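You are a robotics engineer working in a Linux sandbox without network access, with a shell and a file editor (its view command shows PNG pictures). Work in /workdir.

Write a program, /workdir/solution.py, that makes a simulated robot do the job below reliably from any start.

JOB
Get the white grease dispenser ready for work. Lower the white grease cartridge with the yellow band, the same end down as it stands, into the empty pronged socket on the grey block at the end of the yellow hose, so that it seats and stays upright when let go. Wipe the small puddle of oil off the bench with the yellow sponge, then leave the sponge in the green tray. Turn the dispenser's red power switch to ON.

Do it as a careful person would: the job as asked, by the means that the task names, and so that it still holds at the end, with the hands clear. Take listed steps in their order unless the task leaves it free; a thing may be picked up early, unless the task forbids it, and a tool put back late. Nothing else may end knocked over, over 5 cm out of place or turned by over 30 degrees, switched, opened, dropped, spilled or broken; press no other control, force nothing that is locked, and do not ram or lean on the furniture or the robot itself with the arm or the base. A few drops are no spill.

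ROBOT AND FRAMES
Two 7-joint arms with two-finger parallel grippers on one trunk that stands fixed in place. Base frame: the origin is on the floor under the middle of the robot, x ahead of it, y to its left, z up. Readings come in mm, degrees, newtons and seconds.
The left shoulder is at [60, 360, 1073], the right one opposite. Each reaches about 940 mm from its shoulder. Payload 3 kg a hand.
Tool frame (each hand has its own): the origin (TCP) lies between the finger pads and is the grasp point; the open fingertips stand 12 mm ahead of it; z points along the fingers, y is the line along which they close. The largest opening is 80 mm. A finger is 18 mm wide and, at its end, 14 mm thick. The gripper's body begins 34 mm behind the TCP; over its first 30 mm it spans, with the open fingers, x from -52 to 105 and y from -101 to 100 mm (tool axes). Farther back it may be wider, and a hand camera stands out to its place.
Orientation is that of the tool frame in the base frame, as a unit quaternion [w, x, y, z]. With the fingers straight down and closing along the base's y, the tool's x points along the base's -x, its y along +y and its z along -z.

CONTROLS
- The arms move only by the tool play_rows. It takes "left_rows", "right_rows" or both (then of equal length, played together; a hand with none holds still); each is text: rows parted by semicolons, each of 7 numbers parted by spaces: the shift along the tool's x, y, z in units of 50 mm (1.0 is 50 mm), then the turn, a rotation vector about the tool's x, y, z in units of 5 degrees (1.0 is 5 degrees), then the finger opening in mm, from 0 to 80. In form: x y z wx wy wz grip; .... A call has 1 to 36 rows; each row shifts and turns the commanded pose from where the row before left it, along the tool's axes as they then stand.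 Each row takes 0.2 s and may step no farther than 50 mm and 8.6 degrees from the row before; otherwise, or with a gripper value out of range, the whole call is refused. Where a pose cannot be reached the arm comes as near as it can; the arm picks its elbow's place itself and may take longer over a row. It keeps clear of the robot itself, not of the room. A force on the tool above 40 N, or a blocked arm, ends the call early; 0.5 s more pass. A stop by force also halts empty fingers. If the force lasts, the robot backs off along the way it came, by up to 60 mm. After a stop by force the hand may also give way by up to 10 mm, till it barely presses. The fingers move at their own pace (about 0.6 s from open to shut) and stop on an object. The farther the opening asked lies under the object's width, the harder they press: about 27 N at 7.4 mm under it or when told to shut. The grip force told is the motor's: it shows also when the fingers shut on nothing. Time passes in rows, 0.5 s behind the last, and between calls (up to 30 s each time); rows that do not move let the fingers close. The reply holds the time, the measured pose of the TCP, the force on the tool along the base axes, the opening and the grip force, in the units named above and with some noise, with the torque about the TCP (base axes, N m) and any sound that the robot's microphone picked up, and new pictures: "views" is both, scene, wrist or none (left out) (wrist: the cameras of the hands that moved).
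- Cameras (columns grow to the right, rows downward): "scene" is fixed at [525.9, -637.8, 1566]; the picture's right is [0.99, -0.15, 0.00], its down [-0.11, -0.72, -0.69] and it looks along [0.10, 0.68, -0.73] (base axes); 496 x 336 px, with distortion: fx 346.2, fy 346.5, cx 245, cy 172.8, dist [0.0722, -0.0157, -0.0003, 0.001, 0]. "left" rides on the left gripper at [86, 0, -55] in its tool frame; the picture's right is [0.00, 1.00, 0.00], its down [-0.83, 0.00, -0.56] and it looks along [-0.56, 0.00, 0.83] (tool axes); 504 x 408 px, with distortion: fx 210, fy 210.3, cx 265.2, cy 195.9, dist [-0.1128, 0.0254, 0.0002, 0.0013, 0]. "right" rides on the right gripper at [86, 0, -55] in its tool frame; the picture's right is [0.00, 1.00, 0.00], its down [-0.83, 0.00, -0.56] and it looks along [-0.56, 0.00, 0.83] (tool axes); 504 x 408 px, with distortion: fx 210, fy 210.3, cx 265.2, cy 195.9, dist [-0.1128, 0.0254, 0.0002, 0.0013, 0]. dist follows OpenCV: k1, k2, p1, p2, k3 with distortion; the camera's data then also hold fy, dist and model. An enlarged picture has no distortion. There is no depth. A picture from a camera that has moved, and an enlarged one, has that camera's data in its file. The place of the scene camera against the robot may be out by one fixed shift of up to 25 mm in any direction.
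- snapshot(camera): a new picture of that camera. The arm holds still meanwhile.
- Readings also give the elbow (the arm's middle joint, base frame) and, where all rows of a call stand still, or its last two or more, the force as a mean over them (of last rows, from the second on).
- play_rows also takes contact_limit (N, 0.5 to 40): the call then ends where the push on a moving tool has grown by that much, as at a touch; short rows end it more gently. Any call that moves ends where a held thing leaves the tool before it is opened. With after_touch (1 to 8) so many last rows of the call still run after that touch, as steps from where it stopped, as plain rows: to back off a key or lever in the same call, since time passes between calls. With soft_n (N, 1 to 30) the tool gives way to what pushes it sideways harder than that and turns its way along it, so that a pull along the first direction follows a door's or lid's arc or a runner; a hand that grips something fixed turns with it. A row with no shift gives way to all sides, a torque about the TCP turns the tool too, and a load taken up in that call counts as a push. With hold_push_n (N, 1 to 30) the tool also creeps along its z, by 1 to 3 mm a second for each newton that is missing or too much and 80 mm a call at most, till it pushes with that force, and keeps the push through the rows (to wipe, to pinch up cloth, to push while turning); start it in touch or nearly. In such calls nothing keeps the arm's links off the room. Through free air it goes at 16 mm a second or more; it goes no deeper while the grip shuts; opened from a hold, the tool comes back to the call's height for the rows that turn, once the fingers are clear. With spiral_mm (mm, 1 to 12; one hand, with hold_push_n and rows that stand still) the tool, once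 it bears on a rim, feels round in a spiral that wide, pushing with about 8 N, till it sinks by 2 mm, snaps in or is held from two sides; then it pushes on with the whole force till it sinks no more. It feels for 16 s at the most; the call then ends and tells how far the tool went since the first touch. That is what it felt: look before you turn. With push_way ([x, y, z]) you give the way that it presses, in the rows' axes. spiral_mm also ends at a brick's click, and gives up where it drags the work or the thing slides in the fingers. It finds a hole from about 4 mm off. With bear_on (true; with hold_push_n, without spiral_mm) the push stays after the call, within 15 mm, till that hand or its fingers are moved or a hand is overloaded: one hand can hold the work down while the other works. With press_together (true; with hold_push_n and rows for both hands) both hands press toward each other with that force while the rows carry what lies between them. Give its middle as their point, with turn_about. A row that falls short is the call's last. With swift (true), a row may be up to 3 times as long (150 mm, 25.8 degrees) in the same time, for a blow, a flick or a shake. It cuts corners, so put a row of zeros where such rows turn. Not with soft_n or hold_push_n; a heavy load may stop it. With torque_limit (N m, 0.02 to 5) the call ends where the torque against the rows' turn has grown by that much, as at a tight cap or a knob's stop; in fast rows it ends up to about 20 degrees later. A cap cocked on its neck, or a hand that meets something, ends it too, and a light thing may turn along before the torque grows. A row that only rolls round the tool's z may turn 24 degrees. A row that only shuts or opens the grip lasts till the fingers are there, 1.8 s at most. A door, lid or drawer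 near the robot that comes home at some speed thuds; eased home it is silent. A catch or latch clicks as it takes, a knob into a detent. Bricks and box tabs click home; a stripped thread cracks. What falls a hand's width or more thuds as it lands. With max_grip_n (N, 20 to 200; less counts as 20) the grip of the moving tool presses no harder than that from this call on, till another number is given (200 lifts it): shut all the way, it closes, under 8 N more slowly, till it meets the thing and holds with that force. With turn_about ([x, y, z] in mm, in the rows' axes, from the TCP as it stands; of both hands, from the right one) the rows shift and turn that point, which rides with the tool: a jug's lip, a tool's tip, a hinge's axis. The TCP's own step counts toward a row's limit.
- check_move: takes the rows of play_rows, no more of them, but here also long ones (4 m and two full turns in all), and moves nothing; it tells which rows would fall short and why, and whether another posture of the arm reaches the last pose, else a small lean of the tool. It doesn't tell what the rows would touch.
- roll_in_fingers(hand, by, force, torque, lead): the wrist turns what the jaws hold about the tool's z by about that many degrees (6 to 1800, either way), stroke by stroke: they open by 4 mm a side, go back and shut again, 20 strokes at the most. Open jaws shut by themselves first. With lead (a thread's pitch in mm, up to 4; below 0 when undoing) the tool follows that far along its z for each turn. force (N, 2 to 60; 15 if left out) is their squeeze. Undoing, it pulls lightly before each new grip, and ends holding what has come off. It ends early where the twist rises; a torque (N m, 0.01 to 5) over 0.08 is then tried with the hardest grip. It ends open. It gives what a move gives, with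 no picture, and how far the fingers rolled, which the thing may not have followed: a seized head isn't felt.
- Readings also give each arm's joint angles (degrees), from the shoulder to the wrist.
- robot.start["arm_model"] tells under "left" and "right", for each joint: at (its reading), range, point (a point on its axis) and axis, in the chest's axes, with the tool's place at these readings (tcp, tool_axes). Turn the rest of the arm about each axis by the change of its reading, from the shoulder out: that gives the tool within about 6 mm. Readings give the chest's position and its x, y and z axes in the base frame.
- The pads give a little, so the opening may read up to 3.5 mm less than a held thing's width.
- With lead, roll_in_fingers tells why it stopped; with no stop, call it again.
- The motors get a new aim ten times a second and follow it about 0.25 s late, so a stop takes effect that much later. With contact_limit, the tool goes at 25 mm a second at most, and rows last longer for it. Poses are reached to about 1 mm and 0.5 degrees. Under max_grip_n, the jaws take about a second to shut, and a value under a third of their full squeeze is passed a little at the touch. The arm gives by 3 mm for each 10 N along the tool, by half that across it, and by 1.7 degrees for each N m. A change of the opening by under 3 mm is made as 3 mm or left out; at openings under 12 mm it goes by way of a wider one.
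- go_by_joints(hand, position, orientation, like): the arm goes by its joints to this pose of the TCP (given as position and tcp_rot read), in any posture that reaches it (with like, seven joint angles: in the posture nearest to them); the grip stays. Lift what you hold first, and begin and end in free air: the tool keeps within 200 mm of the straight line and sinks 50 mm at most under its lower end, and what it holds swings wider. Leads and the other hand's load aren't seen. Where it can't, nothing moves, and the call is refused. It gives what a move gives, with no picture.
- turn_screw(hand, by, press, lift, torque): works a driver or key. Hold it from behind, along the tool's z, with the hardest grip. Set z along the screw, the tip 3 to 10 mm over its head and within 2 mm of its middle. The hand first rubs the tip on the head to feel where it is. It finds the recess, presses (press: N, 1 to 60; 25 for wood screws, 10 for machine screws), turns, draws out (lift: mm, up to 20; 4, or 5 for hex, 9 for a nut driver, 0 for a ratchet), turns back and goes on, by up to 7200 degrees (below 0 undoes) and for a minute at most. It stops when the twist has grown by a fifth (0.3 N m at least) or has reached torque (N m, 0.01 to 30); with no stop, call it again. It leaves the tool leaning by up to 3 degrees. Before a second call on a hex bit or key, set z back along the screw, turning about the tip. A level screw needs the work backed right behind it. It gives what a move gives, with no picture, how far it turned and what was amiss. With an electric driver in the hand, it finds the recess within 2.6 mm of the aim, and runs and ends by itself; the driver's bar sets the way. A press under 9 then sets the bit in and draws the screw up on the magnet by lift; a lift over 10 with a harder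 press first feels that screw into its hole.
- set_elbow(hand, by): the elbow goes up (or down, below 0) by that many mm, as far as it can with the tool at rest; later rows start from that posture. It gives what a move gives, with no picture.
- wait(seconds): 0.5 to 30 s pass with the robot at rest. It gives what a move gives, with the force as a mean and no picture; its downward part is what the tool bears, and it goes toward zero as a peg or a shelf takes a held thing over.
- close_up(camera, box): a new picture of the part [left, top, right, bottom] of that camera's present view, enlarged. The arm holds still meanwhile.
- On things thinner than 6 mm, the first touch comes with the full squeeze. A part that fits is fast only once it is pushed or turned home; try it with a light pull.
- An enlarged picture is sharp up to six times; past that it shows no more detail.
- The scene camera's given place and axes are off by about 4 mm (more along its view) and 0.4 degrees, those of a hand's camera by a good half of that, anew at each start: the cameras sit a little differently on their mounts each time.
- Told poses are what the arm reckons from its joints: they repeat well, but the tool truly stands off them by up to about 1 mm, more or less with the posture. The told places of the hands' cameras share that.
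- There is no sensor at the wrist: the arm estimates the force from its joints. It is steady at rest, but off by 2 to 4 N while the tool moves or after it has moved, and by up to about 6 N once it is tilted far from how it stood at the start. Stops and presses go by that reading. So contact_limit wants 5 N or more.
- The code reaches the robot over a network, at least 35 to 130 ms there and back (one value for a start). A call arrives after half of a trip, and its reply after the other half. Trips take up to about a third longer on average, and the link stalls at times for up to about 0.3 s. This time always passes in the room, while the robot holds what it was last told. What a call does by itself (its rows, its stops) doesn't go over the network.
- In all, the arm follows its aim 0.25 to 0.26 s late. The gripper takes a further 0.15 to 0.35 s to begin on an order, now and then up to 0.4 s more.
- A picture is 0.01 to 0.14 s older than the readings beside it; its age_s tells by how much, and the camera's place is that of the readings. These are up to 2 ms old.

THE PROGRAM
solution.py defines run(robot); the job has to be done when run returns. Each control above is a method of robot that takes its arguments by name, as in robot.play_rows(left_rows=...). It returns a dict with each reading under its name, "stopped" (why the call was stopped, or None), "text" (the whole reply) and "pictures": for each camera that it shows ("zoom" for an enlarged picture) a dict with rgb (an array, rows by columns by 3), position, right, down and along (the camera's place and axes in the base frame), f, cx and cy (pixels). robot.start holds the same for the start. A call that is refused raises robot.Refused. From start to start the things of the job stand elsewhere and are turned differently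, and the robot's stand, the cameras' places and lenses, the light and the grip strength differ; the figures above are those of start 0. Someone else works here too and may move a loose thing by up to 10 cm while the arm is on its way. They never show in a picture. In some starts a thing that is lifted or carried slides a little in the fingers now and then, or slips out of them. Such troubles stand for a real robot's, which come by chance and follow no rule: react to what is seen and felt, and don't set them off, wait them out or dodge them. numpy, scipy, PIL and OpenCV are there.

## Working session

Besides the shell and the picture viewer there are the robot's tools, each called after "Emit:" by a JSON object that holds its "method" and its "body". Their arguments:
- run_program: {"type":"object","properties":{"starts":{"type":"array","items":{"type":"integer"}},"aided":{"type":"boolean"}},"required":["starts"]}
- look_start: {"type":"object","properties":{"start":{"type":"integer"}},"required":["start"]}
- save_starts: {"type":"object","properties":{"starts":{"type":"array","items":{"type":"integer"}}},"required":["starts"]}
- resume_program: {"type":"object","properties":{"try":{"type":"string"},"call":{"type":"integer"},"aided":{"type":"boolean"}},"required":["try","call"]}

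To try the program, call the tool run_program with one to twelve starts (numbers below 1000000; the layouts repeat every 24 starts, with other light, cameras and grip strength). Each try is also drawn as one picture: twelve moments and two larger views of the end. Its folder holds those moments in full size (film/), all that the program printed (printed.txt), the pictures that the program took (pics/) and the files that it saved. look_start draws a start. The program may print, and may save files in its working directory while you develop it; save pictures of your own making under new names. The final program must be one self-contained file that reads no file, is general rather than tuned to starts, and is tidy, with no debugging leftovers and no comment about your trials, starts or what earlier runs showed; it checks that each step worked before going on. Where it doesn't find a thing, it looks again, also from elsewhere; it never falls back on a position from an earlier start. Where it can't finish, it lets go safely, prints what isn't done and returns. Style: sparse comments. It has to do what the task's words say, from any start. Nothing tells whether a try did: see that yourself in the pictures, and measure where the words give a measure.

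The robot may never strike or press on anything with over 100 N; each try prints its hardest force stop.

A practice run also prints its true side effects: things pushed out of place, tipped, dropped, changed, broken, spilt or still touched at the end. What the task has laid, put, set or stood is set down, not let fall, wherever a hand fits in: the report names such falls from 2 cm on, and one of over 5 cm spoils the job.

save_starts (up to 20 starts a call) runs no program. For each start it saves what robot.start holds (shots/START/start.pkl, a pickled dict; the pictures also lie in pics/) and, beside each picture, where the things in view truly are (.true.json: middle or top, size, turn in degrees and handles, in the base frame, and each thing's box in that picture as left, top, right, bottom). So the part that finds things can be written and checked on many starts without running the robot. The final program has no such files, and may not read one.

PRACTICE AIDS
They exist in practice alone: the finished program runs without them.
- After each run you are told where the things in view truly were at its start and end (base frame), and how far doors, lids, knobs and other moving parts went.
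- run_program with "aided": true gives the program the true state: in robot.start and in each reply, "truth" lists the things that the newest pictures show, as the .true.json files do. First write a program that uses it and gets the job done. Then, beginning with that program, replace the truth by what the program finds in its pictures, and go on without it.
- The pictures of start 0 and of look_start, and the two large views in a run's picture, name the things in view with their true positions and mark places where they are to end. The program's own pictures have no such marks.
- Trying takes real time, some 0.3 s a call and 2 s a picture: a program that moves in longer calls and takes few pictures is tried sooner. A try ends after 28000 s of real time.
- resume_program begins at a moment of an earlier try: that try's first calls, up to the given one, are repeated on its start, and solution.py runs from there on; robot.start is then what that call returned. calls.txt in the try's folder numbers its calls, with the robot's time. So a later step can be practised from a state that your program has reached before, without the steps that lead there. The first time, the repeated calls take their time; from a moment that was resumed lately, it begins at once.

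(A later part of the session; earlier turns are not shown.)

```bash
cd /workdir; cat dev/parts/1_geom.py
```

```text
"""Get the grease dispenser ready: seat the cartridge, wipe up the oil, switch the power on.

The bolted-down equipment is fitted to the pictures as one rigid model (the station); the loose
things are found afresh before each use. Every move is first played through on a model of the arm.
Lengths are in mm and angles in degrees. A pose is a pair (position, rotation matrix).
"""
import collections
import contextlib
import functools
import itertools

import cv2
import numpy as np
from scipy.optimize import least_squares
from scipy.spatial import KDTree
from scipy.spatial.transform import Rotation

X, Y, Z = np.eye(3)

# Station frame: origin on the floor under the socket, x into the bench, y to the left.
BENCH, BENCH_FRONT, PLATE, SEAT, PRONG_TOP = 820.0, -315.0, 845.0, 860.0, 892.0
STATION = {
    'block': ((-50, -45, BENCH), (47.8, 45, SEAT)),
    'plate': ((-100.6, -245, BENCH), (240, -46, PLATE)),
    'dispenser': ((-80, -465, BENCH), (180, -265, 1060)),
    'pot box': ((-80, 320, BENCH), (180, 490, 1060)),
    'left prong': ((-28.5, 21.5, SEAT), (28.5, 28.5, PRONG_TOP)),
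    'right prong': ((-28.5, -28.5, SEAT), (28.5, -21.5, PRONG_TOP)),
    'rails': ((-30, -165, PLATE), (30, -125, 857)),
    'column': ((150, -190, PLATE), (240, -100, 1045)),
    'head': ((-48, -192, 1040), (240, -98, 1118)),
    'nozzle': ((-12, -157, 960), (12, -133, 1040)),
    'cylinder': ((-35, -180, 1118), (35, -110, 1235)),
    'lamps': ((-58, -430, 1060), (-20, -300, 1090)),
    'knob': ((-108, -336, 890), (-80, -306, 920)),
    'button': ((-98, -420, 894), (-80, -398, 916)),
    'pot knob': ((-108, 390, 890), (-80, 420, 920)),
    'pot lamps': ((-58, 340, 1060), (-20, 470, 1090)),
    'pot': ((-90, 510, BENCH), (110, 720, 990)),
    'press': ((-130, -1150, BENCH), (370, -690, 1400)),
    'wall': ((370, -1500, BENCH), (450, 1500, 1800)),
}
KNOB_FACE, POT_KNOB_FACE = np.array([-107.0, -321.0, 905.0]), np.array([-107.0, 405.0, 905.0])
KNOB_RADIUS, KNOB_LENGTH = 14.0, 26.0
POINTER_ON = 45.0

TUBE_LENGTH, TUBE_RADIUS = 125.0, 18.25
BAND, CAP = (29.3, 89.1), (114.3, 125.0)
SPONGE = np.array([86.0, 56.0, 30.0])
TRAY, TRAY_WALL, TRAY_FLOOR = np.array([200.0, 150.0, 50.0]), 9.0, 4.0

# Tool frame: palm, rear box, camera, camera stalk and flange.
HAND = [((-21, -101, -60), (21, 101, -34)), ((-29, -101, -103), (29, 101, -60)),
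        ((-52, -21, -84), (-29, 21, -42)), ((70, -17, -86), (105, 17, -52)),
        ((29, -6, -104), (72, 6, -80)), ((-44, -88, -150), (44, 100, -106))]


def unit(v):
    return np.asarray(v, float) / np.linalg.norm(v)


def spin(vector):
    return cv2.Rodrigues(np.asarray(vector, float))[0]


def spin_between(start, end):
    return Rotation.from_matrix(end @ start.T).as_rotvec()


def turn(axis, degrees):
    return spin(unit(axis) * np.radians(degrees))


def swing(start, end):
    """The smallest rotation that takes one direction to another."""
    normal = np.cross(start, end)
    return spin(normal / (np.linalg.norm(normal) + 1e-12) * np.radians(angle(start, end)))


def angle(a, b):
    return np.degrees(np.arccos(np.clip(unit(a) @ unit(b), -1, 1)))


def heading(v):
    return np.degrees(np.arctan2(v[1], v[0]))


def aim(azimuth, pitch, roll=0):
    """Fingers pointing along the azimuth, pitched down; with no roll the camera is underneath."""
    return turn(Z, azimuth) @ turn(Y, pitch + 90) @ turn(Z, roll)


def placed(pose, points):
    return np.asarray(points, float) @ pose[1].T + pose[0]


def local(pose, points):
    return (np.asarray(points, float) - pose[0]) @ pose[1]


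def composed(pose, inner):
    return placed(pose, inner[0]), pose[1] @ inner[1]


def relative(pose, other):
    return local(pose, other[0]), pose[1].T @ other[1]


def shifted(pose, by):
    return pose[0] + by, pose[1]


def flat_pose(x, y, yaw, z=0.0):
    return np.array([x, y, z], float), turn(Z, yaw)


def corners(low, high):
    return np.array(list(itertools.product(*zip(low, high))), float)


def lattice(low, high, spacing):
    """Points over the faces of a box."""
    ticks = [np.linspace(a, b, int(np.ceil((b - a) / spacing)) + 1) for a, b in zip(low, high)]
    points = np.stack(np.meshgrid(*ticks), -1).reshape(-1, 3)
    return points[(np.isclose(points, low) | np.isclose(points, high)).any(1)]


def rings(radius, heights, count=36):
    a = np.linspace(0, 2 * np.pi, count, endpoint=False)
    return np.vstack([np.c_[radius * np.cos(a), radius * np.sin(a), np.full(count, h)] for h in heights])


def upright_bounds(size):
    return size * [-0.5, -0.5, 0], size * [0.5, 0.5, 1]


def finger_bounds(opening):
    """The tip and the thicker root of each finger."""
    half = opening / 2
    parts = [((-9.5, half, -12), (9.5, half + 14, 12)), ((-10.5, half, -34), (10.5, half + 26, -12))]
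    return parts + [((a[0], -b[1], a[2]), (b[0], -a[1], b[2])) for a, b in parts]


class Boxes:
    """Solid boxes, each given as (pose, low corner, high corner)."""

    def __init__(self, boxes):
        self.boxes = [(pose, np.asarray(low, float), np.asarray(high, float)) for pose, low, high in boxes]

    def __add__(self, other):
        return Boxes(self.boxes + other.boxes)

    def gap(self, points, radii=0.0, far=40.0):
        """The least distance from the points (or balls) to any box, counted up to far."""
        least = far
        reach = far + np.max(radii)
        near_low, near_high = points.min(0) - reach, points.max(0) + reach
        for pose, low, high in self.boxes:
            middle, half = placed(pose, (low + high) / 2), np.abs(pose[1]) @ (high - low) / 2
            if (middle + half < near_low).any() or (middle - half > near_high).any():
                continue
            p = local(pose, points)
            out = np.maximum(np.maximum(low - p, p - high), 0)
            least = min(least, np.min(np.sqrt(np.einsum('ij,ij->i', out, out)) - radii))
        return least

    def hide(self, eye, points):
        """Which points lie behind a box, seen from the eye."""
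        hidden = np.zeros(len(points), bool)
        for pose, low, high in self.boxes:
            start = local(pose, eye)
            way = local(pose, points) - start + 1e-9
            a, b = (low + 0.5 - start) / way, (high - 0.5 - start) / way
            enter, leave = np.minimum(a, b).max(1), np.maximum(a, b).min(1)
            hidden |= (enter < leave) & (enter < 1) & (leave > 0)
        return hidden


def station_boxes(station, without=()):
    return Boxes([(station, *bounds) for name, bounds in STATION.items() if name not in without])


def tray_boxes(tray):
    (x, y, z), wall = TRAY * [0.5, 0.5, 1], TRAY_WALL
    return Boxes([(tray, (-x, -y, 0), (x, wall - y, z)), (tray, (-x, y - wall, 0), (x, y, z)),
                  (tray, (-x, -y, 0), (wall - x, y, z)), (tray, (x - wall, -y, 0), (x, y, z))])


def tube_boxes(tube, margin=0):
    low, high = upright_bounds(np.array([2 * TUBE_RADIUS, 2 * TUBE_RADIUS, TUBE_LENGTH]))
    return Boxes([(tube, low - margin, high + margin)])


def sponge_boxes(sponge):
    return Boxes([(sponge, -SPONGE / 2, SPONGE / 2)])
```

```bash
cd /workdir; cat dev/parts/2_vision.py
```

```text
TUBE_POINTS = rings(TUBE_RADIUS, np.linspace(0, TUBE_LENGTH, 9), 12)
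SPONGE_POINTS = lattice(-SPONGE / 2, SPONGE / 2, 15)
TRAY_OUTLINE = np.vstack([corners((-98, -73.5, 20), (98, 73.5, 48)), corners((-97, -67, 0), (97, 67, 0))])


class Picture:
    """A camera picture with its projection and its colour classes."""

    def __init__(self, data, tool=None, opening=80.0, load=()):
        self.eye = np.array(data['position'], float)
        self.axes = np.array([data['right'], data['down'], data['along']], float)
        self.focal = np.array([data['f'], data.get('fy', data['f'])], float)
        self.centre = np.array([data['cx'], data['cy']], float)
        self.dist = np.array(data.get('dist', np.zeros(5)), float)
        self.rgb = cv2.GaussianBlur(np.asarray(data['rgb'], np.float32), (0, 0), 0.7)
        self.height, self.width = self.rgb.shape[:2]
        self.on_hand = tool is not None
        self.clear = self.past_hand(tool, opening) if self.on_hand else np.ones(self.rgb.shape[:2], bool)
        if len(load):
            self.clear &= ~self.cover(placed(tool, load), 4)
        r, g, b = (self.rgb[..., i] + 2 for i in range(3))
        self.greenness, self.warmth = g - r, r - b
        self.red_ratio, self.blue_ratio = red, blue = r / g, b / g
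        lit = self.clear & (self.rgb.max(2) > 30)
        self.green = lit & (red < 0.78) & (blue < 1.0)
        self.tray = lit & (red < 0.45) & (blue < 0.72)
        self.yellow = lit & (red > 0.9) & (red < 1.42) & (blue < 0.52)
        self.orange = lit & (red > 1.42) & (red < 3.0) & (blue < 0.66)
        self.red = lit & (red > 1.8) & ((blue > 0.66) | (red > 3.0))
        self.white = lit & (red > 0.8) & (red < 1.2) & (blue > 0.75)

    def past_hand(self, tool, opening):
        """Which pixels are not covered by the camera's own gripper."""
        columns, rows = np.meshgrid(np.arange(1.5, self.width, 4), np.arange(1.5, self.height, 4))
        far = self.eye + 500 * self.rays(np.c_[columns.ravel(), rows.ravel()])
        parts = finger_bounds(opening) + [((-21, -140, -103), (21, 140, -34))]
        gripper = Boxes([(tool, np.subtract(low, 3), np.add(high, 3)) for low, high in parts])
        covered = gripper.hide(self.eye, far).reshape(rows.shape).astype(np.uint8)
        return cv2.resize(covered, (self.width, self.height), interpolation=cv2.INTER_NEAREST) == 0

    def ideal(self, points):
        """Image-plane coordinates of points, without the lens distortion."""
        p = (np.asarray(points, float) - self.eye) @ self.axes.T
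        return p[..., :2] / np.maximum(p[..., 2:], 1.0)

    def project(self, points):
        x, y = np.moveaxis(np.clip(self.ideal(points), -2.5, 2.5), -1, 0)
        k1, k2, p1, p2, k3 = self.dist
        r2 = x * x + y * y
        scale = np.maximum(1 + r2 * (k1 + r2 * (k2 + r2 * k3)), 0.7)
        bent = np.stack([x * scale + 2 * p1 * x * y + p2 * (r2 + 2 * x * x),
                         y * scale + 2 * p2 * x * y + p1 * (r2 + 2 * y * y)], -1)
        return bent * self.focal + self.centre

    def undistort(self, pixels):
        bent = (np.asarray(pixels, float).reshape(-1, 1, 2) - self.centre) / self.focal
        stop = (cv2.TERM_CRITERIA_COUNT, 12, 0)
        return cv2.undistortPointsIter(bent, np.eye(3), self.dist, None, None, stop).reshape(-1, 2)

    def rays(self, pixels):
        ideal = self.undistort(pixels)
        rays = np.c_[ideal, np.ones(len(ideal))] @ self.axes
        return rays / np.linalg.norm(rays, axis=1, keepdims=True)

    def at_height(self, pixels, z):
        rays = self.rays(pixels)
        return self.eye + rays * ((z - self.eye[2]) / np.minimum(rays[:, 2:], -1e-3))

    def pick(self, mask, pixels, margin=0):
        """The mask at the pixels; False outside the picture."""
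        column, row = np.moveaxis(np.round(pixels).astype(int), -1, 0)
        inside = (column >= margin) & (column < self.width - margin) & (row >= margin) & (row < self.height - margin)
        return inside & mask[np.clip(row, 0, self.height - 1), np.clip(column, 0, self.width - 1)]

    def sample(self, image, pixels):
        return cv2.remap(image, pixels.astype(np.float32), None, cv2.INTER_LINEAR, borderMode=cv2.BORDER_REPLICATE)

    def sees(self, points, occluders=None):
        visible = self.pick(self.clear, self.project(points), 3)
        return visible if occluders is None else visible & ~occluders.hide(self.eye, points)

    def cover(self, points, grow=0):
        """The pixels covered by the convex hull of the points."""
        mask = np.zeros((self.height, self.width), np.uint8)
        cv2.fillConvexPoly(mask, cv2.convexHull(np.round(self.project(points)).astype(np.int32)), 1)
        return grown(mask, grow)

    def scale(self, point):
        """Pixels per mm at a point."""
        return self.focal[0] / max((point - self.eye) @ self.axes[2], 20.0)


def disc(radius):
    return cv2.getStructuringElement(cv2.MORPH_ELLIPSE, (2 * int(radius) + 1,) * 2)


def grown(mask, radius):
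    return cv2.dilate(mask.astype(np.uint8), disc(radius)) > 0


def opened(mask, radius):
    return cv2.morphologyEx(mask.astype(np.uint8), cv2.MORPH_OPEN, disc(radius)) > 0


def blobs(mask, least, most=8):
    """The largest patches of a mask, as (mask, middle)."""
    count, labels, stats, middles = cv2.connectedComponentsWithStats(mask.astype(np.uint8))
    order = sorted(range(1, count), key=lambda i: -stats[i, cv2.CC_STAT_AREA])
    return [(labels == i, middles[i]) for i in order[:most] if stats[i, cv2.CC_STAT_AREA] >= least]


def outline(mask):
    found = cv2.findContours(mask.astype(np.uint8), cv2.RETR_EXTERNAL, cv2.CHAIN_APPROX_NONE)[0]
    return np.vstack(found).reshape(-1, 2).astype(float)


def fit_outlines(pic, guess, parts, occluders=None, prior=None):
    """Fit convex parts to their masks by matching how far each reaches in many directions.

    A part is a mask and a function from the parameters to the part's visible points.
    Returns the parameters and the typical misfit in pixels.
    """
    directions, measured = rings(1, [0], 32)[:, :2].T, []
    for mask, shape in parts:
        if mask.any():
            pixels = outline(mask)
            reach = pic.undistort(pixels) @ directions
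            uncut = pic.pick(~grown(~pic.clear, 2), pixels[reach.argmax(0)], 2)
            measured.append((shape, reach.max(0), uncut))
    values, misfit = np.array(guess, float), np.inf
    for softness in (4.0, 1.0):
        trusted = []
        for shape, _, uncut in measured:
            points = shape(values)
            trusted.append(uncut & pic.sees(points[(pic.ideal(points) @ directions).argmax(0)], occluders))
        if sum(use.sum() for use in trusted) < 8:
            return values, np.inf

        def misses(v):
            return np.concatenate([((pic.ideal(shape(v)) @ directions).max(0) - reach)[use] * pic.focal[0]
                                   for (shape, reach, _), use in zip(measured, trusted)])

        values = least_squares(lambda v: np.r_[misses(v), prior(v) if prior else []], values, loss='cauchy',
                               f_scale=softness, x_scale='jac', max_nfev=30).x
        misfit = np.median(np.abs(misses(values)))
    return values, misfit


def share(hits, among):
    return (hits & among).sum() / max(among.sum(), 1)


def overlap(pic, mask, points):
    """How well the hull of a mask matches that of the points, where the picture is clear."""
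    hull = cv2.fillConvexPoly(np.zeros(mask.shape, np.uint8), cv2.convexHull(outline(mask).astype(np.int32)), 1) > 0
    covered = pic.cover(points)
    return share(hull & covered, (hull | covered) & pic.clear)


def in_work_area(station, point):
    x, y, _ = local(station, point)
    return BENCH_FRONT - 20 < x < 370 and -620 < y < 900


def station_score(pictures, stations):
    """How well each station pose explains where the pictures show green mat, from -1 to 1."""
    mat = np.vstack([lattice((-300, -520, BENCH), (-120, 700, BENCH), 45), lattice((-90, 80, BENCH), (300, 270, BENCH), 40)])
    other = np.vstack([lattice((-360, -520, BENCH), (-330, 700, BENCH), 40), lattice((-85, -230, 845), (60, -60, 845), 30),
                       lattice((-80, -450, 880), (-80, -280, 1040), 30), lattice((-80, 335, 840), (-80, 475, 1040), 35)])
    points, sign = np.vstack([mat, other]), np.r_[np.ones(len(mat)), -np.ones(len(other))]
    world = np.array([placed(s, points) for s in stations])
    agree, seen = np.zeros(len(stations)), np.zeros(len(stations))
    for pic in pictures:
        pixels = pic.project(world)
        visible = pic.pick(pic.clear, pixels)
        agree += (visible * sign * (2 * pic.pick(pic.green, pixels) - 1)).sum(1)
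        seen += visible.sum(1)
    return agree / np.maximum(seen, 0.4 * len(points) * len(pictures))


def station_edges(eye, names, spacing):
    """Points on the equipment's outline seen from the eye, with a step along it and one towards the mat."""
    line = np.linspace((BENCH_FRONT, -500, BENCH), (BENCH_FRONT, 800, BENCH), 60)
    found = [(line, line + Y, line + X)] if 'bench' in names else []
    for low, high in (np.array(STATION[name], float) for name in names if name in STATION):
        for along, side_a, side_b in itertools.product(range(3), (0, 1), (0, 1)):
            a, b = (along + 1) % 3, (along + 2) % 3
            start = low.copy()
            start[a], start[b] = (low, high)[side_a][a], (low, high)[side_b][b]
            outward = np.zeros(3)
            outward[a], outward[b] = 2 * side_a - 1, 2 * side_b - 1
            facing = (eye - start) * outward > 0
            if facing[a] != facing[b]:
                step = np.eye(3)[along]
                points = start + np.arange(4, high[along] - low[along] - 3, spacing)[:, None] * step
                found.append((points, points + step, points + outward))
    return [np.vstack(column) for column in zip(*found)]


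def trace_edges(pic, pose, edges, image, window, occluders, inner, outer):
    """Where the image really rises across the model's edges: their points, normals and found pixels.

    An edge point comes with a step along its edge and one towards the side where the image is higher.
    """
    use = pic.sees(placed(pose, edges[0]), occluders)
    points = edges[0][use]
    if not use.any():
        return points, np.zeros((0, 2)), np.zeros((0, 2))
    pixels, ahead, higher = (pic.project(placed(pose, column[use])) for column in edges)
    normals = (ahead - pixels) @ np.array([[0, 1], [-1, 0]])
    normals *= np.sign(((higher - pixels) * normals).sum(1, keepdims=True) + 1e-9)
    normals /= np.linalg.norm(normals, axis=1, keepdims=True) + 1e-9
    steps = np.arange(-window - 3, window + 3.1, 0.5)
    track = pixels[:, None] + steps[:, None] * normals[:, None]
    profile = pic.sample(image, track)
    rise = np.zeros_like(profile)
    rise[:, 2:-2] = np.maximum(profile[:, 4:] - profile[:, :-4], 0)
    strength = rise[:, 6:-6] * (pic.pick(outer, track)[:, :-12] & pic.pick(inner, track)[:, 12:])
    around = strength.argmax(1)[:, None] + 6 + np.arange(-3, 4)
    weight = np.take_along_axis(rise, around, 1) ** 2 + 1e-9
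    offset = (weight * steps[around]).sum(1) / weight.sum(1)
    good = strength.max(1) > 4
    return points[good], normals[good], (pixels + offset[:, None] * normals)[good]


def fit_edges(pictures, guess, pose_of, trace, windows, stiffness=0.05):
    """Pull a model onto the edges that trace finds, in ever narrower windows; also returns how many points fit."""
    values, fitting = np.array(guess, float), 0
    for window in windows:
        found = [(pic, *trace(pic, pose_of(values), window)) for pic in pictures]

        def misses(v):
            return np.concatenate([((pic.project(placed(pose_of(v), points)) - targets) * normals).sum(1)
                                   for pic, points, normals, targets in found])

        if len(misses(values)) < 15:
            return values, 0
        start = values
        values = least_squares(lambda v: np.r_[misses(v), (v - start) * stiffness], start, loss='soft_l1', f_scale=window / 5).x
        fitting = (np.abs(misses(values)) < windows[-1] / 2).sum()
    return values, fitting


def fit_station(pictures, guess, names, spacing, windows, loose=Boxes([])):
    """Refine the station's x, y, yaw and, if given, height on its outline against the mat, past the loose things."""
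    def trace(pic, pose, window):
        edges = station_edges(local(pose, pic.eye), names, spacing)
        mat, other = pic.green & ~pic.tray, pic.clear & ~pic.green & ~pic.yellow
        return trace_edges(pic, pose, edges, pic.greenness, window, station_boxes(pose) + loose, mat, other)

    return fit_edges(pictures, guess, lambda v: flat_pose(*v), trace, windows)


def flat_values(pose):
    return [*pose[0][:2], heading(pose[1][:, 0])]


def find_socket(pic, station, tube):
    """The station's pose from a close view of the socket, its height as this camera sees it; or None."""
    cartridge = tube_boxes(tube, 6)
    values = fit_station([pic], flat_values(station), ('block', 'plate'), 2.5, (24, 12, 6), cartridge)[0]
    values, fitting = fit_station([pic], [*values, 0], ('block', 'plate'), 2.5, (6, 4, 3), cartridge)
    log('socket fit', fitting, flat_pose(*values)[0] - station[0])
    found = flat_pose(*values)
    return found if fitting > 60 and np.linalg.norm(found[0] - station[0]) < 15 else None


def find_station(pictures):
    """Try each red spot as either power knob, at every bearing, and refine the best pose."""
    guesses = []
    for pic in pictures:
        for _, middle in blobs(pic.red, 12):
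            spot = pic.at_height(middle, KNOB_FACE[2])[0]
            for knob, yaw in itertools.product((KNOB_FACE, POT_KNOB_FACE), range(-90, 91, 3)):
                rotation = turn(Z, yaw)
                guess = ((spot - rotation @ (knob + 8 * X)) * [1, 1, 0], rotation)
                if -1300 < local(guess, np.zeros(3))[0] < BENCH_FRONT - 150:
                    guesses.append(guess)
    if not guesses:
        return None
    station = guesses[station_score(pictures, guesses).argmax()]
    near = [pic for pic in pictures if pic.on_hand]
    names = ('bench', 'block', 'plate', 'dispenser', 'pot box')
    values, fitting = fit_station(near, flat_values(station), names, 10, (14, 8, 4, 3))
    station = flat_pose(*values)
    return station if fitting > 60 and station_score(near, [station])[0] > 0.55 else None


def tube_side(eye, tube, span, radius=TUBE_RADIUS):
    """The rims of a stretch of a cylinder, as far as they face the eye."""
    x, y, _ = local(tube, eye)
    half = np.arccos(min(radius / max(np.hypot(x, y), 1e-6), 1.0))
    a = np.arctan2(y, x) + np.linspace(-half, half, 19)
    return placed(tube, np.vstack([np.c_[radius * np.cos(a), radius * np.sin(a), np.full(19, h)] for h in span]))


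def tube_cap(eye, tube):
    side = tube_side(eye, tube, CAP, TUBE_RADIUS + 0.5)
    if local(tube, eye)[2] < TUBE_LENGTH:
        return side
    return np.vstack([side, placed(tube, rings(TUBE_RADIUS + 0.5, [TUBE_LENGTH]))])


def tube_score(pic, tube, occluders):
    """How well the picture shows cap, band and white body where this pose puts them, from 0 to 1."""
    stretches = [(pic.orange, (117, 123)), (pic.yellow, np.linspace(36, 86, 6)), (pic.white, (8, 22, 97, 109))]
    shares = []
    for mask, heights in stretches:
        points = rings(TUBE_RADIUS, heights, 24)
        normals = points * [1, 1, 0] / TUBE_RADIUS
        if mask is pic.orange:
            top = np.vstack([rings(r, [TUBE_LENGTH], 12) for r in (6, 13)])
            points, normals = np.vstack([points, top]), np.vstack([normals, np.tile(Z, (len(top), 1))])
        sight = local(tube, pic.eye) - points
        facing = (sight * normals).sum(1) > 0.25 * np.linalg.norm(sight, axis=1)
        visible = facing & pic.sees(placed(tube, points), occluders)
        if visible.sum() >= 6:
            shares.append(share(pic.pick(mask, pic.project(placed(tube, points))), visible))
    return np.mean(shares) if len(shares) >= 2 else 0.0


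def tube_edges(eye):
    """The borders of band and cap seen from the eye, each with a step along it and one into the colour."""
    half = np.arccos(min(TUBE_RADIUS / max(np.hypot(*eye[:2]), 1e-6), 1.0))
    arc, sides = np.linspace(-0.8, 0.8, 15) * half, np.repeat([-half, half], 10)
    heights = np.tile(np.linspace(BAND[0] + 6, BAND[1] - 6, 10), 2)

    def at(bearing, height):
        bearing = bearing + np.arctan2(eye[1], eye[0])
        return np.c_[TUBE_RADIUS * np.cos(bearing), TUBE_RADIUS * np.sin(bearing), np.broadcast_to(height, bearing.shape)]

    found = [(at(arc, h), at(arc + 0.05, h), at(arc, h + into)) for h, into in ((BAND[0], 1), (BAND[1], -1), (CAP[0], 1))]
    found.append((at(sides, heights), at(sides, heights + 1), at(sides / 2, heights)))
    return [np.vstack(column) for column in zip(*found)]


def fit_tube(pic, guess, pose_of, occluders):
    """Fit the cartridge's band and cap; pose_of turns the parameters into its pose (origin at the foot)."""
    values = guess = np.array(guess, float)
    for slack in (14, 5):
        tube = pose_of(values)
        room = 2 + slack * pic.scale(placed(tube, 80 * Z))
        near_band = pic.cover(placed(tube, rings(TUBE_RADIUS, BAND, 12)), room) & pic.yellow
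        band = grown(opened(near_band & (pic.blue_ratio < 0.25), 1), 3) & near_band
        band = opened(cv2.morphologyEx(band.astype(np.uint8), cv2.MORPH_CLOSE, disc(room / 5)), room / 5)
        cap = opened(pic.cover(placed(tube, rings(TUBE_RADIUS, CAP, 12)), room) & pic.orange, 1)
        parts = [(band, lambda v: tube_side(pic.eye, pose_of(v), BAND))]
        parts += [(mask, lambda v: tube_cap(pic.eye, pose_of(v))) for mask, _ in blobs(cap, 12, 1)]
        values, misfit = fit_outlines(pic, values, parts, occluders, lambda v: 0.03 * (v - guess))
    if np.isinf(misfit):
        return pose_of(guess), 0.0

    def trace(_, tube, window):
        coloured = pic.yellow | pic.orange
        return trace_edges(pic, tube, tube_edges(local(tube, pic.eye)), pic.warmth, window, occluders, coloured, ~coloured)

    fits = [fit_edges([pic], start, pose_of, trace, (6, 4, 2), 0.1) for start in (values, guess)]
    tube = pose_of(max(fits, key=lambda fit: fit[1])[0])
    return tube, tube_score(pic, tube, occluders)


def standing_tube(v, ground=BENCH):
    return np.array([v[0], v[1], ground]), np.eye(3)


def lying_tube(v, ground=BENCH):
    rotation = turn(Z, v[2]) @ turn(Y, 90)
    return np.array([v[0], v[1], ground + TUBE_RADIUS]) - 60 * rotation[:, 2], rotation


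def fit_free_tube(pic, near, occluders):
    """Fit the cartridge's place and lean, starting from a pose near by."""
    def pose_of(v):
        rotation = near[1] @ spin(np.radians([v[3], v[4], 0]))
        return placed(near, 80 * Z) + v[:3] - 80 * rotation[:, 2], rotation
    return fit_tube(pic, np.zeros(5), pose_of, occluders)


def fit_held_tube(pic, tool, in_hand):
    """Fit the cartridge between the pads, where it shifts and pivots about the closing line, unless it hangs askew."""
    def pose_of(v):
        return composed(tool, composed((v[:3], turn(Y, v[3])), in_hand))
    fits = [fit_tube(pic, [*(slide * in_hand[1][:, 2]), 0], pose_of, None) for slide in (0, -14)]
    tube, score = max(fits, key=lambda fit: round(fit[1], 1))
    return (tube, score) if abs(local(tool, tube[0])[1]) < 4.5 else fit_free_tube(pic, tube, None)


def ground_under(station, point):
    """The height of the bench, the plate or the block at a place."""
    x, y, _ = local(station, point)
    tops = [high[2] for low, high in (STATION['plate'], STATION['block']) if low[0] < x < high[0] and low[1] < y < high[1]]
    return max(tops, default=BENCH)


def find_tube(pic, station):
    """The cartridge standing, lying or leaning somewhere on the bench, or None."""
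    occluders, found = station_boxes(station), []
    bands = [middle for _, middle in blobs(opened(pic.yellow & (pic.blue_ratio < 0.3), 1), 15)]
    for (_, cap), ground in itertools.product(blobs(opened(pic.orange, 1), 12), (BENCH, PLATE)):
        guesses = [(pic.at_height(cap, ground + 121)[0, :2], standing_tube)] if pic.eye[2] > ground + 150 else []
        for band in bands:
            guesses.append((pic.at_height(band, ground + 66)[0, :2], standing_tube))
            top, middle = pic.at_height([cap, band], ground + 26)
            if 35 < np.linalg.norm(top - middle) < 90:
                guesses.append((np.r_[middle[:2], heading(top - middle)], lying_tube))
        for guess, model in guesses:
            middle, top = placed(model(guess, ground), [62 * Z, 120 * Z])
            possible = in_work_area(station, middle) and (ground == BENCH or ground_under(station, middle) > BENCH)
            if possible and np.linalg.norm(pic.project(top) - cap) < 4 + 30 * pic.scale(top):
                tube, score = fit_tube(pic, guess, functools.partial(model, ground=ground), occluders)
                found.append((tube, score - 0.1 * (occluders.gap(placed(tube, [30 * Z, 95 * Z])) < 14)))
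    tube, score = max(found, key=lambda fit: fit[1], default=(None, 0))
    if 0.3 < score < 0.85 and pic.on_hand:
        leaning, better = fit_free_tube(pic, tube, occluders)
        if better > max(score + 0.15, 0.8) and abs(placed(leaning, TUBE_POINTS)[:, 2].min() - PLATE) < 32:
            return leaning
    return tube if score > 0.62 else None


def fit_flat_box(pic, mask, shape, top, occluders):
    """Fit place and yaw of a box-like thing to its mask; returns its pose on the floor plane and the overlap."""
    (x, y), (a, b), yaw = cv2.minAreaRect(pic.at_height(outline(mask), top)[:, :2].astype(np.float32))
    yaw += 0 if a > b else 90
    parts = [(mask, lambda v: placed(flat_pose(*v), shape))]
    fits = [fit_outlines(pic, [x, y, yaw + extra], parts, occluders) for extra in (0, 90)]
    values, misfit = min(fits, key=lambda fit: fit[1])
    pose = flat_pose(*values)
    if misfit > 1.5 + 3 * pic.scale(placed(pose, top * Z)) or pic.sees(placed(pose, shape)).mean() < 0.6:
        return pose, 0.0
    return pose, overlap(pic, mask, placed(pose, shape))


def tray_blobs(pic, station):
    mask = pic.tray & ~pic.cover(placed(station, corners(*STATION['button'])), 1)
    mask = opened(cv2.morphologyEx(mask.astype(np.uint8), cv2.MORPH_CLOSE, disc(2)), 2)
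    return [blob for blob, middle in blobs(mask, 400, 3) if in_work_area(station, pic.at_height(middle, BENCH + 25)[0])]


def find_tray(pic, station):
    """The tray's pose (origin under its middle), or None."""
    occluders = station_boxes(station)
    found = [fit_flat_box(pic, blob, TRAY_OUTLINE + BENCH * Z, BENCH + 40, occluders) for blob in tray_blobs(pic, station)]
    tray, match = max(found, key=lambda fit: fit[1], default=(None, 0))
    return shifted(tray, BENCH * Z) if match > 0.7 else None


def tray_stands(pic, station, tray):
    """Whether a close, partial view agrees with the tray's pose: its rim is there, and nothing of it beyond."""
    x, y, z = TRAY * [0.5, 0.5, 1]
    shares = []
    for by in (-5, 16):
        rim = lattice((-x - by, -y - by, z - 3), (x + by, y + by, z + 7), 10)
        rim = placed(tray, rim[(rim[:, 2] < z) & (np.abs(rim[:, :2]) > [x + by - 1, y + by - 1]).any(1)])
        shares.append(share(pic.pick(grown(pic.tray, 3), pic.project(rim)), pic.sees(rim, station_boxes(station))))
    return shares[0] > 0.8 and shares[1] < 0.3


def find_sponge(pic, station, tube=None):
    """The sponge's pose (origin in its middle), lying flat or on a side, or None."""
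    mask, occluders, found = pic.yellow & (pic.blue_ratio < 0.48), station_boxes(station), []
    if tube is not None:
        mask &= ~pic.cover(placed(tube, TUBE_POINTS), 2)
        occluders += tube_boxes(tube)
    for blob, middle in blobs(opened(mask, 2), 80, 4):
        spot = pic.at_height(middle, BENCH + 35)[0]
        if not in_work_area(station, spot):
            continue
        for lie, doubt in ((np.eye(3), 0.0), (turn(X, 90), 0.05), (turn(Y, 90), 0.05)):
            size = np.abs(lie) @ SPONGE
            for ground in {BENCH, ground_under(station, spot)}:
                shape = corners(*upright_bounds(size - 1.5)) + ground * Z
                pose, match = fit_flat_box(pic, blob, shape, ground + size[2], occluders)
                sunk = ground < ground_under(station, pose[0])
                found.append(((pose[0] + (ground + size[2] / 2) * Z, pose[1] @ lie), match - doubt - 0.1 * sunk))
    sponge, match = max(found, key=lambda fit: fit[1], default=(None, 0))
    return sponge if match > 0.66 else None


def find_oil(pic, station, occluders, middle, reach, depth, least):
    """The olive patches within reach of the middle, largest first, and the mat that was in view; all as points.

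    A patch is short of blue by depth against the mat, over at least this many square mm.
    """
    x, y = np.meshgrid(*[np.arange(-reach, reach, 1.5)] * 2)
    points = np.stack([middle[0] + x, middle[1] + y, np.full_like(x, BENCH)], -1)
    pixels, sight = pic.project(points), points - pic.eye
    foreign = pic.tray & (pic.red_ratio < 0.38) | pic.yellow | pic.orange | (pic.red_ratio > 0.8) & (pic.blue_ratio < 0.68)
    mat = pic.pick(pic.green & (pic.red_ratio > 0.44), pixels) & ~grown(pic.pick(opened(foreign, 1), pixels), 6)
    mat &= -sight[..., 2] > 0.4 * np.linalg.norm(sight, axis=-1)
    mat &= ~grown(~pic.sees(points.reshape(-1, 3), occluders).reshape(x.shape), 3)
    mat &= local(station, points)[..., 0] > BENCH_FRONT + 6
    if mat.sum() < 500:
        return [], points[mat]
    colour = cv2.GaussianBlur(pic.sample(pic.rgb, pixels) * mat[..., None], (0, 0), 1.0) + 1e-3
    blue = np.log(colour[..., 2] / colour[..., 1])
    tint = (np.median(blue[mat]) - blue) * mat
    return [points[blob] for blob, _ in blobs(tint > depth, least / 1.5 ** 2)], points[mat]


def find_knob(pic, station):
    """The middle of the dispenser knob's face and its pointer's angle, clockwise from straight up; or None."""
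    def knob_at(v):
        return placed(station, KNOB_FACE + [0, v[0], v[1]]), station[1] @ turn(Y, 90)

    body = rings(KNOB_RADIUS, (0, KNOB_LENGTH))
    scale = pic.scale(knob_at((0, 0))[0])
    near = pic.cover(placed(knob_at((0, 0)), body), 12 * scale)
    red = opened(near & pic.clear & (pic.red_ratio > 1.7), 1)
    if red.sum() < 0.5 * np.pi * (KNOB_RADIUS * scale) ** 2:
        return None
    values, misfit = fit_outlines(pic, [0, 0], [(red, lambda v: placed(knob_at(v), body))])
    if misfit > 1 + 1.5 * scale:
        return None
    face = knob_at(values)[0]
    right, up = np.meshgrid(*[np.linspace(-11, 11, 67)] * 2)
    points = face + np.stack([np.full_like(up, -0.5), -right, up], -1) @ station[1].T
    paleness = pic.sample(1 / pic.red_ratio, pic.project(points))
    pointer = blobs((paleness > np.median(paleness) + 0.3) & (np.hypot(right, up) < 11), 60, 1)
    if not pointer:
        return None
    strip = np.c_[up[pointer[0][0]], right[pointer[0][0]]]
    way = np.linalg.eigh(np.cov(strip.T))[1][:, 1]
    return knob_at((values[0], 0))[0], heading(way * np.sign(way @ strip.mean(0)))
```

```bash
cd /workdir; for s in 128 137 139 142 136; do echo "=== $s"; grep -E '>>>|left the|plan |found cart' runs/018_start$s/log.txt | cut -c1-260; done
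```

```text
=== 128
found cartridge [874.61 179.75 820.  ] [-15.42 118.29 820.  ] 0.0 [0. 0. 1.]
plan left grasp [ 0.63 -0.11 -0.77] x [-0.75  0.13 -0.64] drop [ 0.56 -0.32 -0.77] to [889.95  61.45 860.  ] [0. 0. 1.]
>>> TEST DROP 0.51 [  -4.   42. 1020.]
>>> seat_cartridge: the cartridge slipped out of the fingers
found cartridge [881.35 134.27 820.  ] [ -7.8   73.24 820.  ] 0.0 [0. 0. 1.]
plan left grasp [ 0.49 -0.59 -0.64] x [-0.41  0.49 -0.77] drop [ 0.66 -0.38 -0.64] to [889.21  61.04 860.  ] [0. 0. 1.]
left play 8 {} at [ 879.1  134.1 1019.8] err [ 0.    0.1  -0.52] w 0.0 F [0.0, 1.0, 3.0] t 44.0 stopped in row 8 (left hand): the held thing left the tool; the commanded pose is now the  
>>> seat_cartridge: the cartridge slipped out of the fingers
found cartridge [878.44 156.93 838.25] [-11.93  96.44 838.25] 100.91 [-0.19  0.98  0.  ]
plan left grasp [ 0.15 -0.15 -0.98] x [ 0.17 -0.97  0.17] drop [ 0.75 -0.63 -0.17] to [770.3  210.33 820.  ] [0. 0. 1.]
left play 8 {} at [864.7 262.3 910.9] err [  0.1   0.4 -26.4] w 0.0 F [-0.9, -0.1, 1.6] t 63.2 stopped in row 6 (left hand): the held thing left the tool; the commanded pose is now the  
>>> seat_cartridge: the cartridge slipped out of the fingers
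found cartridge [889.91 171.96 838.25] [ -0.44 111.45 838.25] 103.94 [-0.24  0.97  0.  ]
plan left grasp [ 0.16 -0.14 -0.98] x [ 0.22 -0.96  0.17] drop [ 0.75 -0.63 -0.17] to [770.3  210.33 820.  ] [0. 0. 1.]
found cartridge [770.71 212.08 820.  ] [-119.58  151.74  820.  ] 0.0 [0. 0. 1.]
plan left grasp [ 0.63 -0.11 -0.77] x [-0.75  0.13 -0.64] drop [ 0.56 -0.32 -0.77] to [890.51  60.51 860.  ] [0. 0. 1.]
>>> seated True
=== 137
found cartridge [715.95 276.33 820.  ] [-173.71  215.09  820.  ] 0.0 [0. 0. 1.]
plan left grasp [ 0.63 -0.11 -0.77] x [-0.75  0.13 -0.64] drop [ 0.56 -0.32 -0.77] to [890.17  61.65 860.  ] [0. 0. 1.]
>>> TEST DROP 0.73 [ -39.   50. 1019.]
>>> seat_cartridge: the cartridge slipped out of the fingers
found cartridge [832.38 134.29 820.  ] [-57.61  70.33 820.  ] 0.0 [0. 0. 1.]
plan left grasp [ 0.6  -0.22 -0.77] x [-0.72  0.26 -0.64] drop [ 0.56 -0.32 -0.77] to [890.18  64.11 860.  ] [0. 0. 1.]
left play 8 {} at [ 833.2  135.6 1016.3] err [ 0.1  -0.1  -3.87] w 25.7 F [1.1, -1.8, 0.1] t 46.8 stopped in row 8 (left hand): the held thing left the tool; the commanded pose is now the  
>>> seat_cartridge: the cartridge slipped out of the fingers
found cartridge [813.55 144.93 838.25] [-76.26  79.7  838.25] 141.13 [-0.78  0.63  0.  ]
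plan left grasp [ 0.13 -0.25 -0.96] x [-0.77  0.58 -0.26] drop [ 0.97  0.   -0.26] to [769.62 215.11 820.  ] [0. 0. 1.]
left play 14 {'contact_limit': 6} at [765.1 216.  942.8] err [ 0.23 -0.08 34.2 ] w 12.8 F [-0.1, -1.2, 2.0] t 76.1 stopped in row 6 (left hand): the held thing left the tool; the commanded pose is now the  
>>> seat_cartridge: the cartridge slipped out of the fingers
found cartridge [765.45 214.77 838.25] [-124.17  149.67  838.25] 2.57 [1.   0.04 0.  ]
plan left grasp [ 0.29  0.01 -0.96] x [-0.96 -0.04 -0.29] drop [ 0.06  0.29 -0.96] to [757.61 156.32 838.25] [0.2  0.98 0.  ]
found cartridge [754.31 157.15 838.25] [-135.46   92.08  838.25] 78.49 [0.2  0.98 0.  ]
plan left grasp [-0.03 -0.17 -0.98] x [-0.2  -0.97  0.17] drop [ 0.49 -0.85 -0.17] to [769.62 215.11 820.  ] [0. 0. 1.]
left play 31 {} at [ 768.1  222.8 1013.9] err [ 0.17  2.27 -0.5 ] w 0.0 F [0.1, -2.5, -0.4] t 136.2 stopped in row 31 (left hand): the held thing left the tool; the commanded pose is now the 
>>> seat_cartridge: the cartridge slipped out of the fingers
found cartridge [807.91 256.3  838.25] [-81.59 191.08 838.25] -46.16 [ 0.69 -0.72  0.  ]
plan left grasp [ 0.2  -0.21 -0.96] x [-0.66  0.69 -0.29] drop [ 0.06  0.29 -0.96] to [757.61 156.32 838.25] [0.2  0.98 0.  ]
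left play 7 {} at [769.8 217.4 910.6] err [-0.6  -0.7  23.09] w 0.0 F [1.8, 0.6, 0.3] t 164.6 stopped in row 4 (left hand): the held thing left the tool; the commanded pose is now the  
>>> seat_cartridge: the cartridge slipped out of the fingers
found cartridge [751.37 158.02 838.25] [-138.4    92.96  838.25] 78.17 [0.2  0.98 0.  ]
plan left grasp [ 0.  0. -1.] x [0.2  0.98 0.  ] drop [ 0.64 -0.77  0.  ] to [769.62 215.11 820.  ] [0. 0. 1.]
found cartridge [775.79 203.99 820.  ] [-113.86  138.86  820.  ] 0.0 [0. 0. 1.]
plan left grasp [ 0.63 -0.11 -0.77] x [-0.75  0.13 -0.64] drop [ 0.56 -0.32 -0.77] to [890.02  65.43 860.  ] [0. 0. 1.]
>>> seated True
=== 139
found cartridge [717.67 290.26 820.  ] [-169.69  272.98  820.  ] 0.0 [0. 0. 1.]
plan left grasp [ 0.72 -0.26 -0.64] x [-0.6   0.22 -0.77] drop [ 0.66 -0.38 -0.64] to [888.01  17.68 860.  ] [0. 0. 1.]
>>> TEST DROP 0.78 [ -34.   55. 1021.]
>>> seat_cartridge: the cartridge slipped out of the fingers
found cartridge [839.    97.29 820.  ] [-48.73  79.42 820.  ] 0.0 [0. 0. 1.]
plan left grasp [ 0.72 -0.26 -0.64] x [-0.6   0.22 -0.77] drop [ 0.66 -0.38 -0.64] to [887.99  18.03 860.  ] [0. 0. 1.]
left play 8 {} at [836.   96.5 994.1] err [ -0.1   -0.4  -25.38] w 0.0 F [-2.4, -0.3, 1.9] t 50.4 stopped in row 6 (left hand): the held thing left the tool; the commanded pose is now the  
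>>> seat_cartridge: the cartridge slipped out of the fingers
found cartridge [838.8   96.25 820.  ] [-48.69  77.94 820.  ] 0.0 [0. 0. 1.]
plan left grasp [ 0.72 -0.26 -0.64] x [-0.6   0.22 -0.77] drop [ 0.66 -0.38 -0.64] to [887.82  18.51 860.  ] [0. 0. 1.]
>>> seated True
=== 142
found cartridge [653.08 266.3  820.  ] [-235.54  201.85  820.  ] 0.0 [0. 0. 1.]
plan left grasp [ 0.63 -0.11 -0.77] x [-0.75  0.13 -0.64] drop [ 0.56 -0.32 -0.77] to [890.09  66.19 860.  ] [0. 0. 1.]
>>> TEST DROP 0.51 [-108.   92. 1020.]
>>> seat_cartridge: the cartridge slipped out of the fingers
found cartridge [736.94 161.94 838.25] [-153.98   96.2   838.25] -105.71 [-0.27 -0.96  0.  ]
plan left grasp [ 0.09  0.33 -0.94] x [0.25 0.9  0.34] drop [ 0.72 -0.6  -0.34] to [891.6   66.82 860.  ] [0. 0. 1.]
left play 30 {} at [ 799.3   64.5 1030.7] err [-84.3   -6.69  10.15] w 0.0 F [0.1, -2.6, -1.4] t 52.8 stopped in row 16 (left hand): the held thing left the tool; the commanded pose is now the ['heard: thud']
>>> seat_cartridge: the cartridge slipped out of the fingers
found cartridge [799.31 123.21 834.08] [-92.62  56.92 834.08] -77.0 [ 0.23 -0.94  0.27]
>>> seat_cartridge: no grasp reaches the cartridge
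found cartridge [797.76 123.38 835.44] [-94.17  57.1  835.44] -77.12 [ 0.24 -0.94  0.26]
>>> seat_cartridge: no grasp reaches the cartridge
found cartridge [799.33 123.08 833.82] [-92.6   56.78 833.82] -77.08 [ 0.22 -0.94  0.27]
>>> seat_cartridge: no grasp reaches the cartridge
found cartridge [799.41 123.2  833.38] [-92.51  56.9  833.38] -77.73 [ 0.23 -0.94  0.27]
>>> seat_cartridge: no grasp reaches the cartridge
found cartridge [800.75 122.82 832.93] [-91.17  56.52 832.93] -77.97 [ 0.21 -0.94  0.28]
>>> seat_cartridge: no grasp reaches the cartridge
>>> seated False
=== 136
found cartridge [906.65 270.91 820.  ] [-27.92 153.16 820.  ] 0.0 [0. 0. 1.]
plan left grasp [ 0.85 -0.15 -0.5 ] x [-0.49  0.09 -0.87] drop [ 0.81 -0.3  -0.5 ] to [935.06 117.84 860.  ] [0. 0. 1.]
>>> TEST DROP 0.89 [   2.   -1. 1021.]
>>> seat_cartridge: the cartridge slipped out of the fingers
>>> seat_cartridge: the cartridge is nowhere to be seen
>>> seat_cartridge: the cartridge is nowhere to be seen
>>> seat_cartridge: the cartridge is nowhere to be seen
>>> seat_cartridge: the cartridge is nowhere to be seen
>>> seat_cartridge: the cartridge is nowhere to be seen
>>> seat_cartridge: the cartridge is nowhere to be seen
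>>> seated False
```

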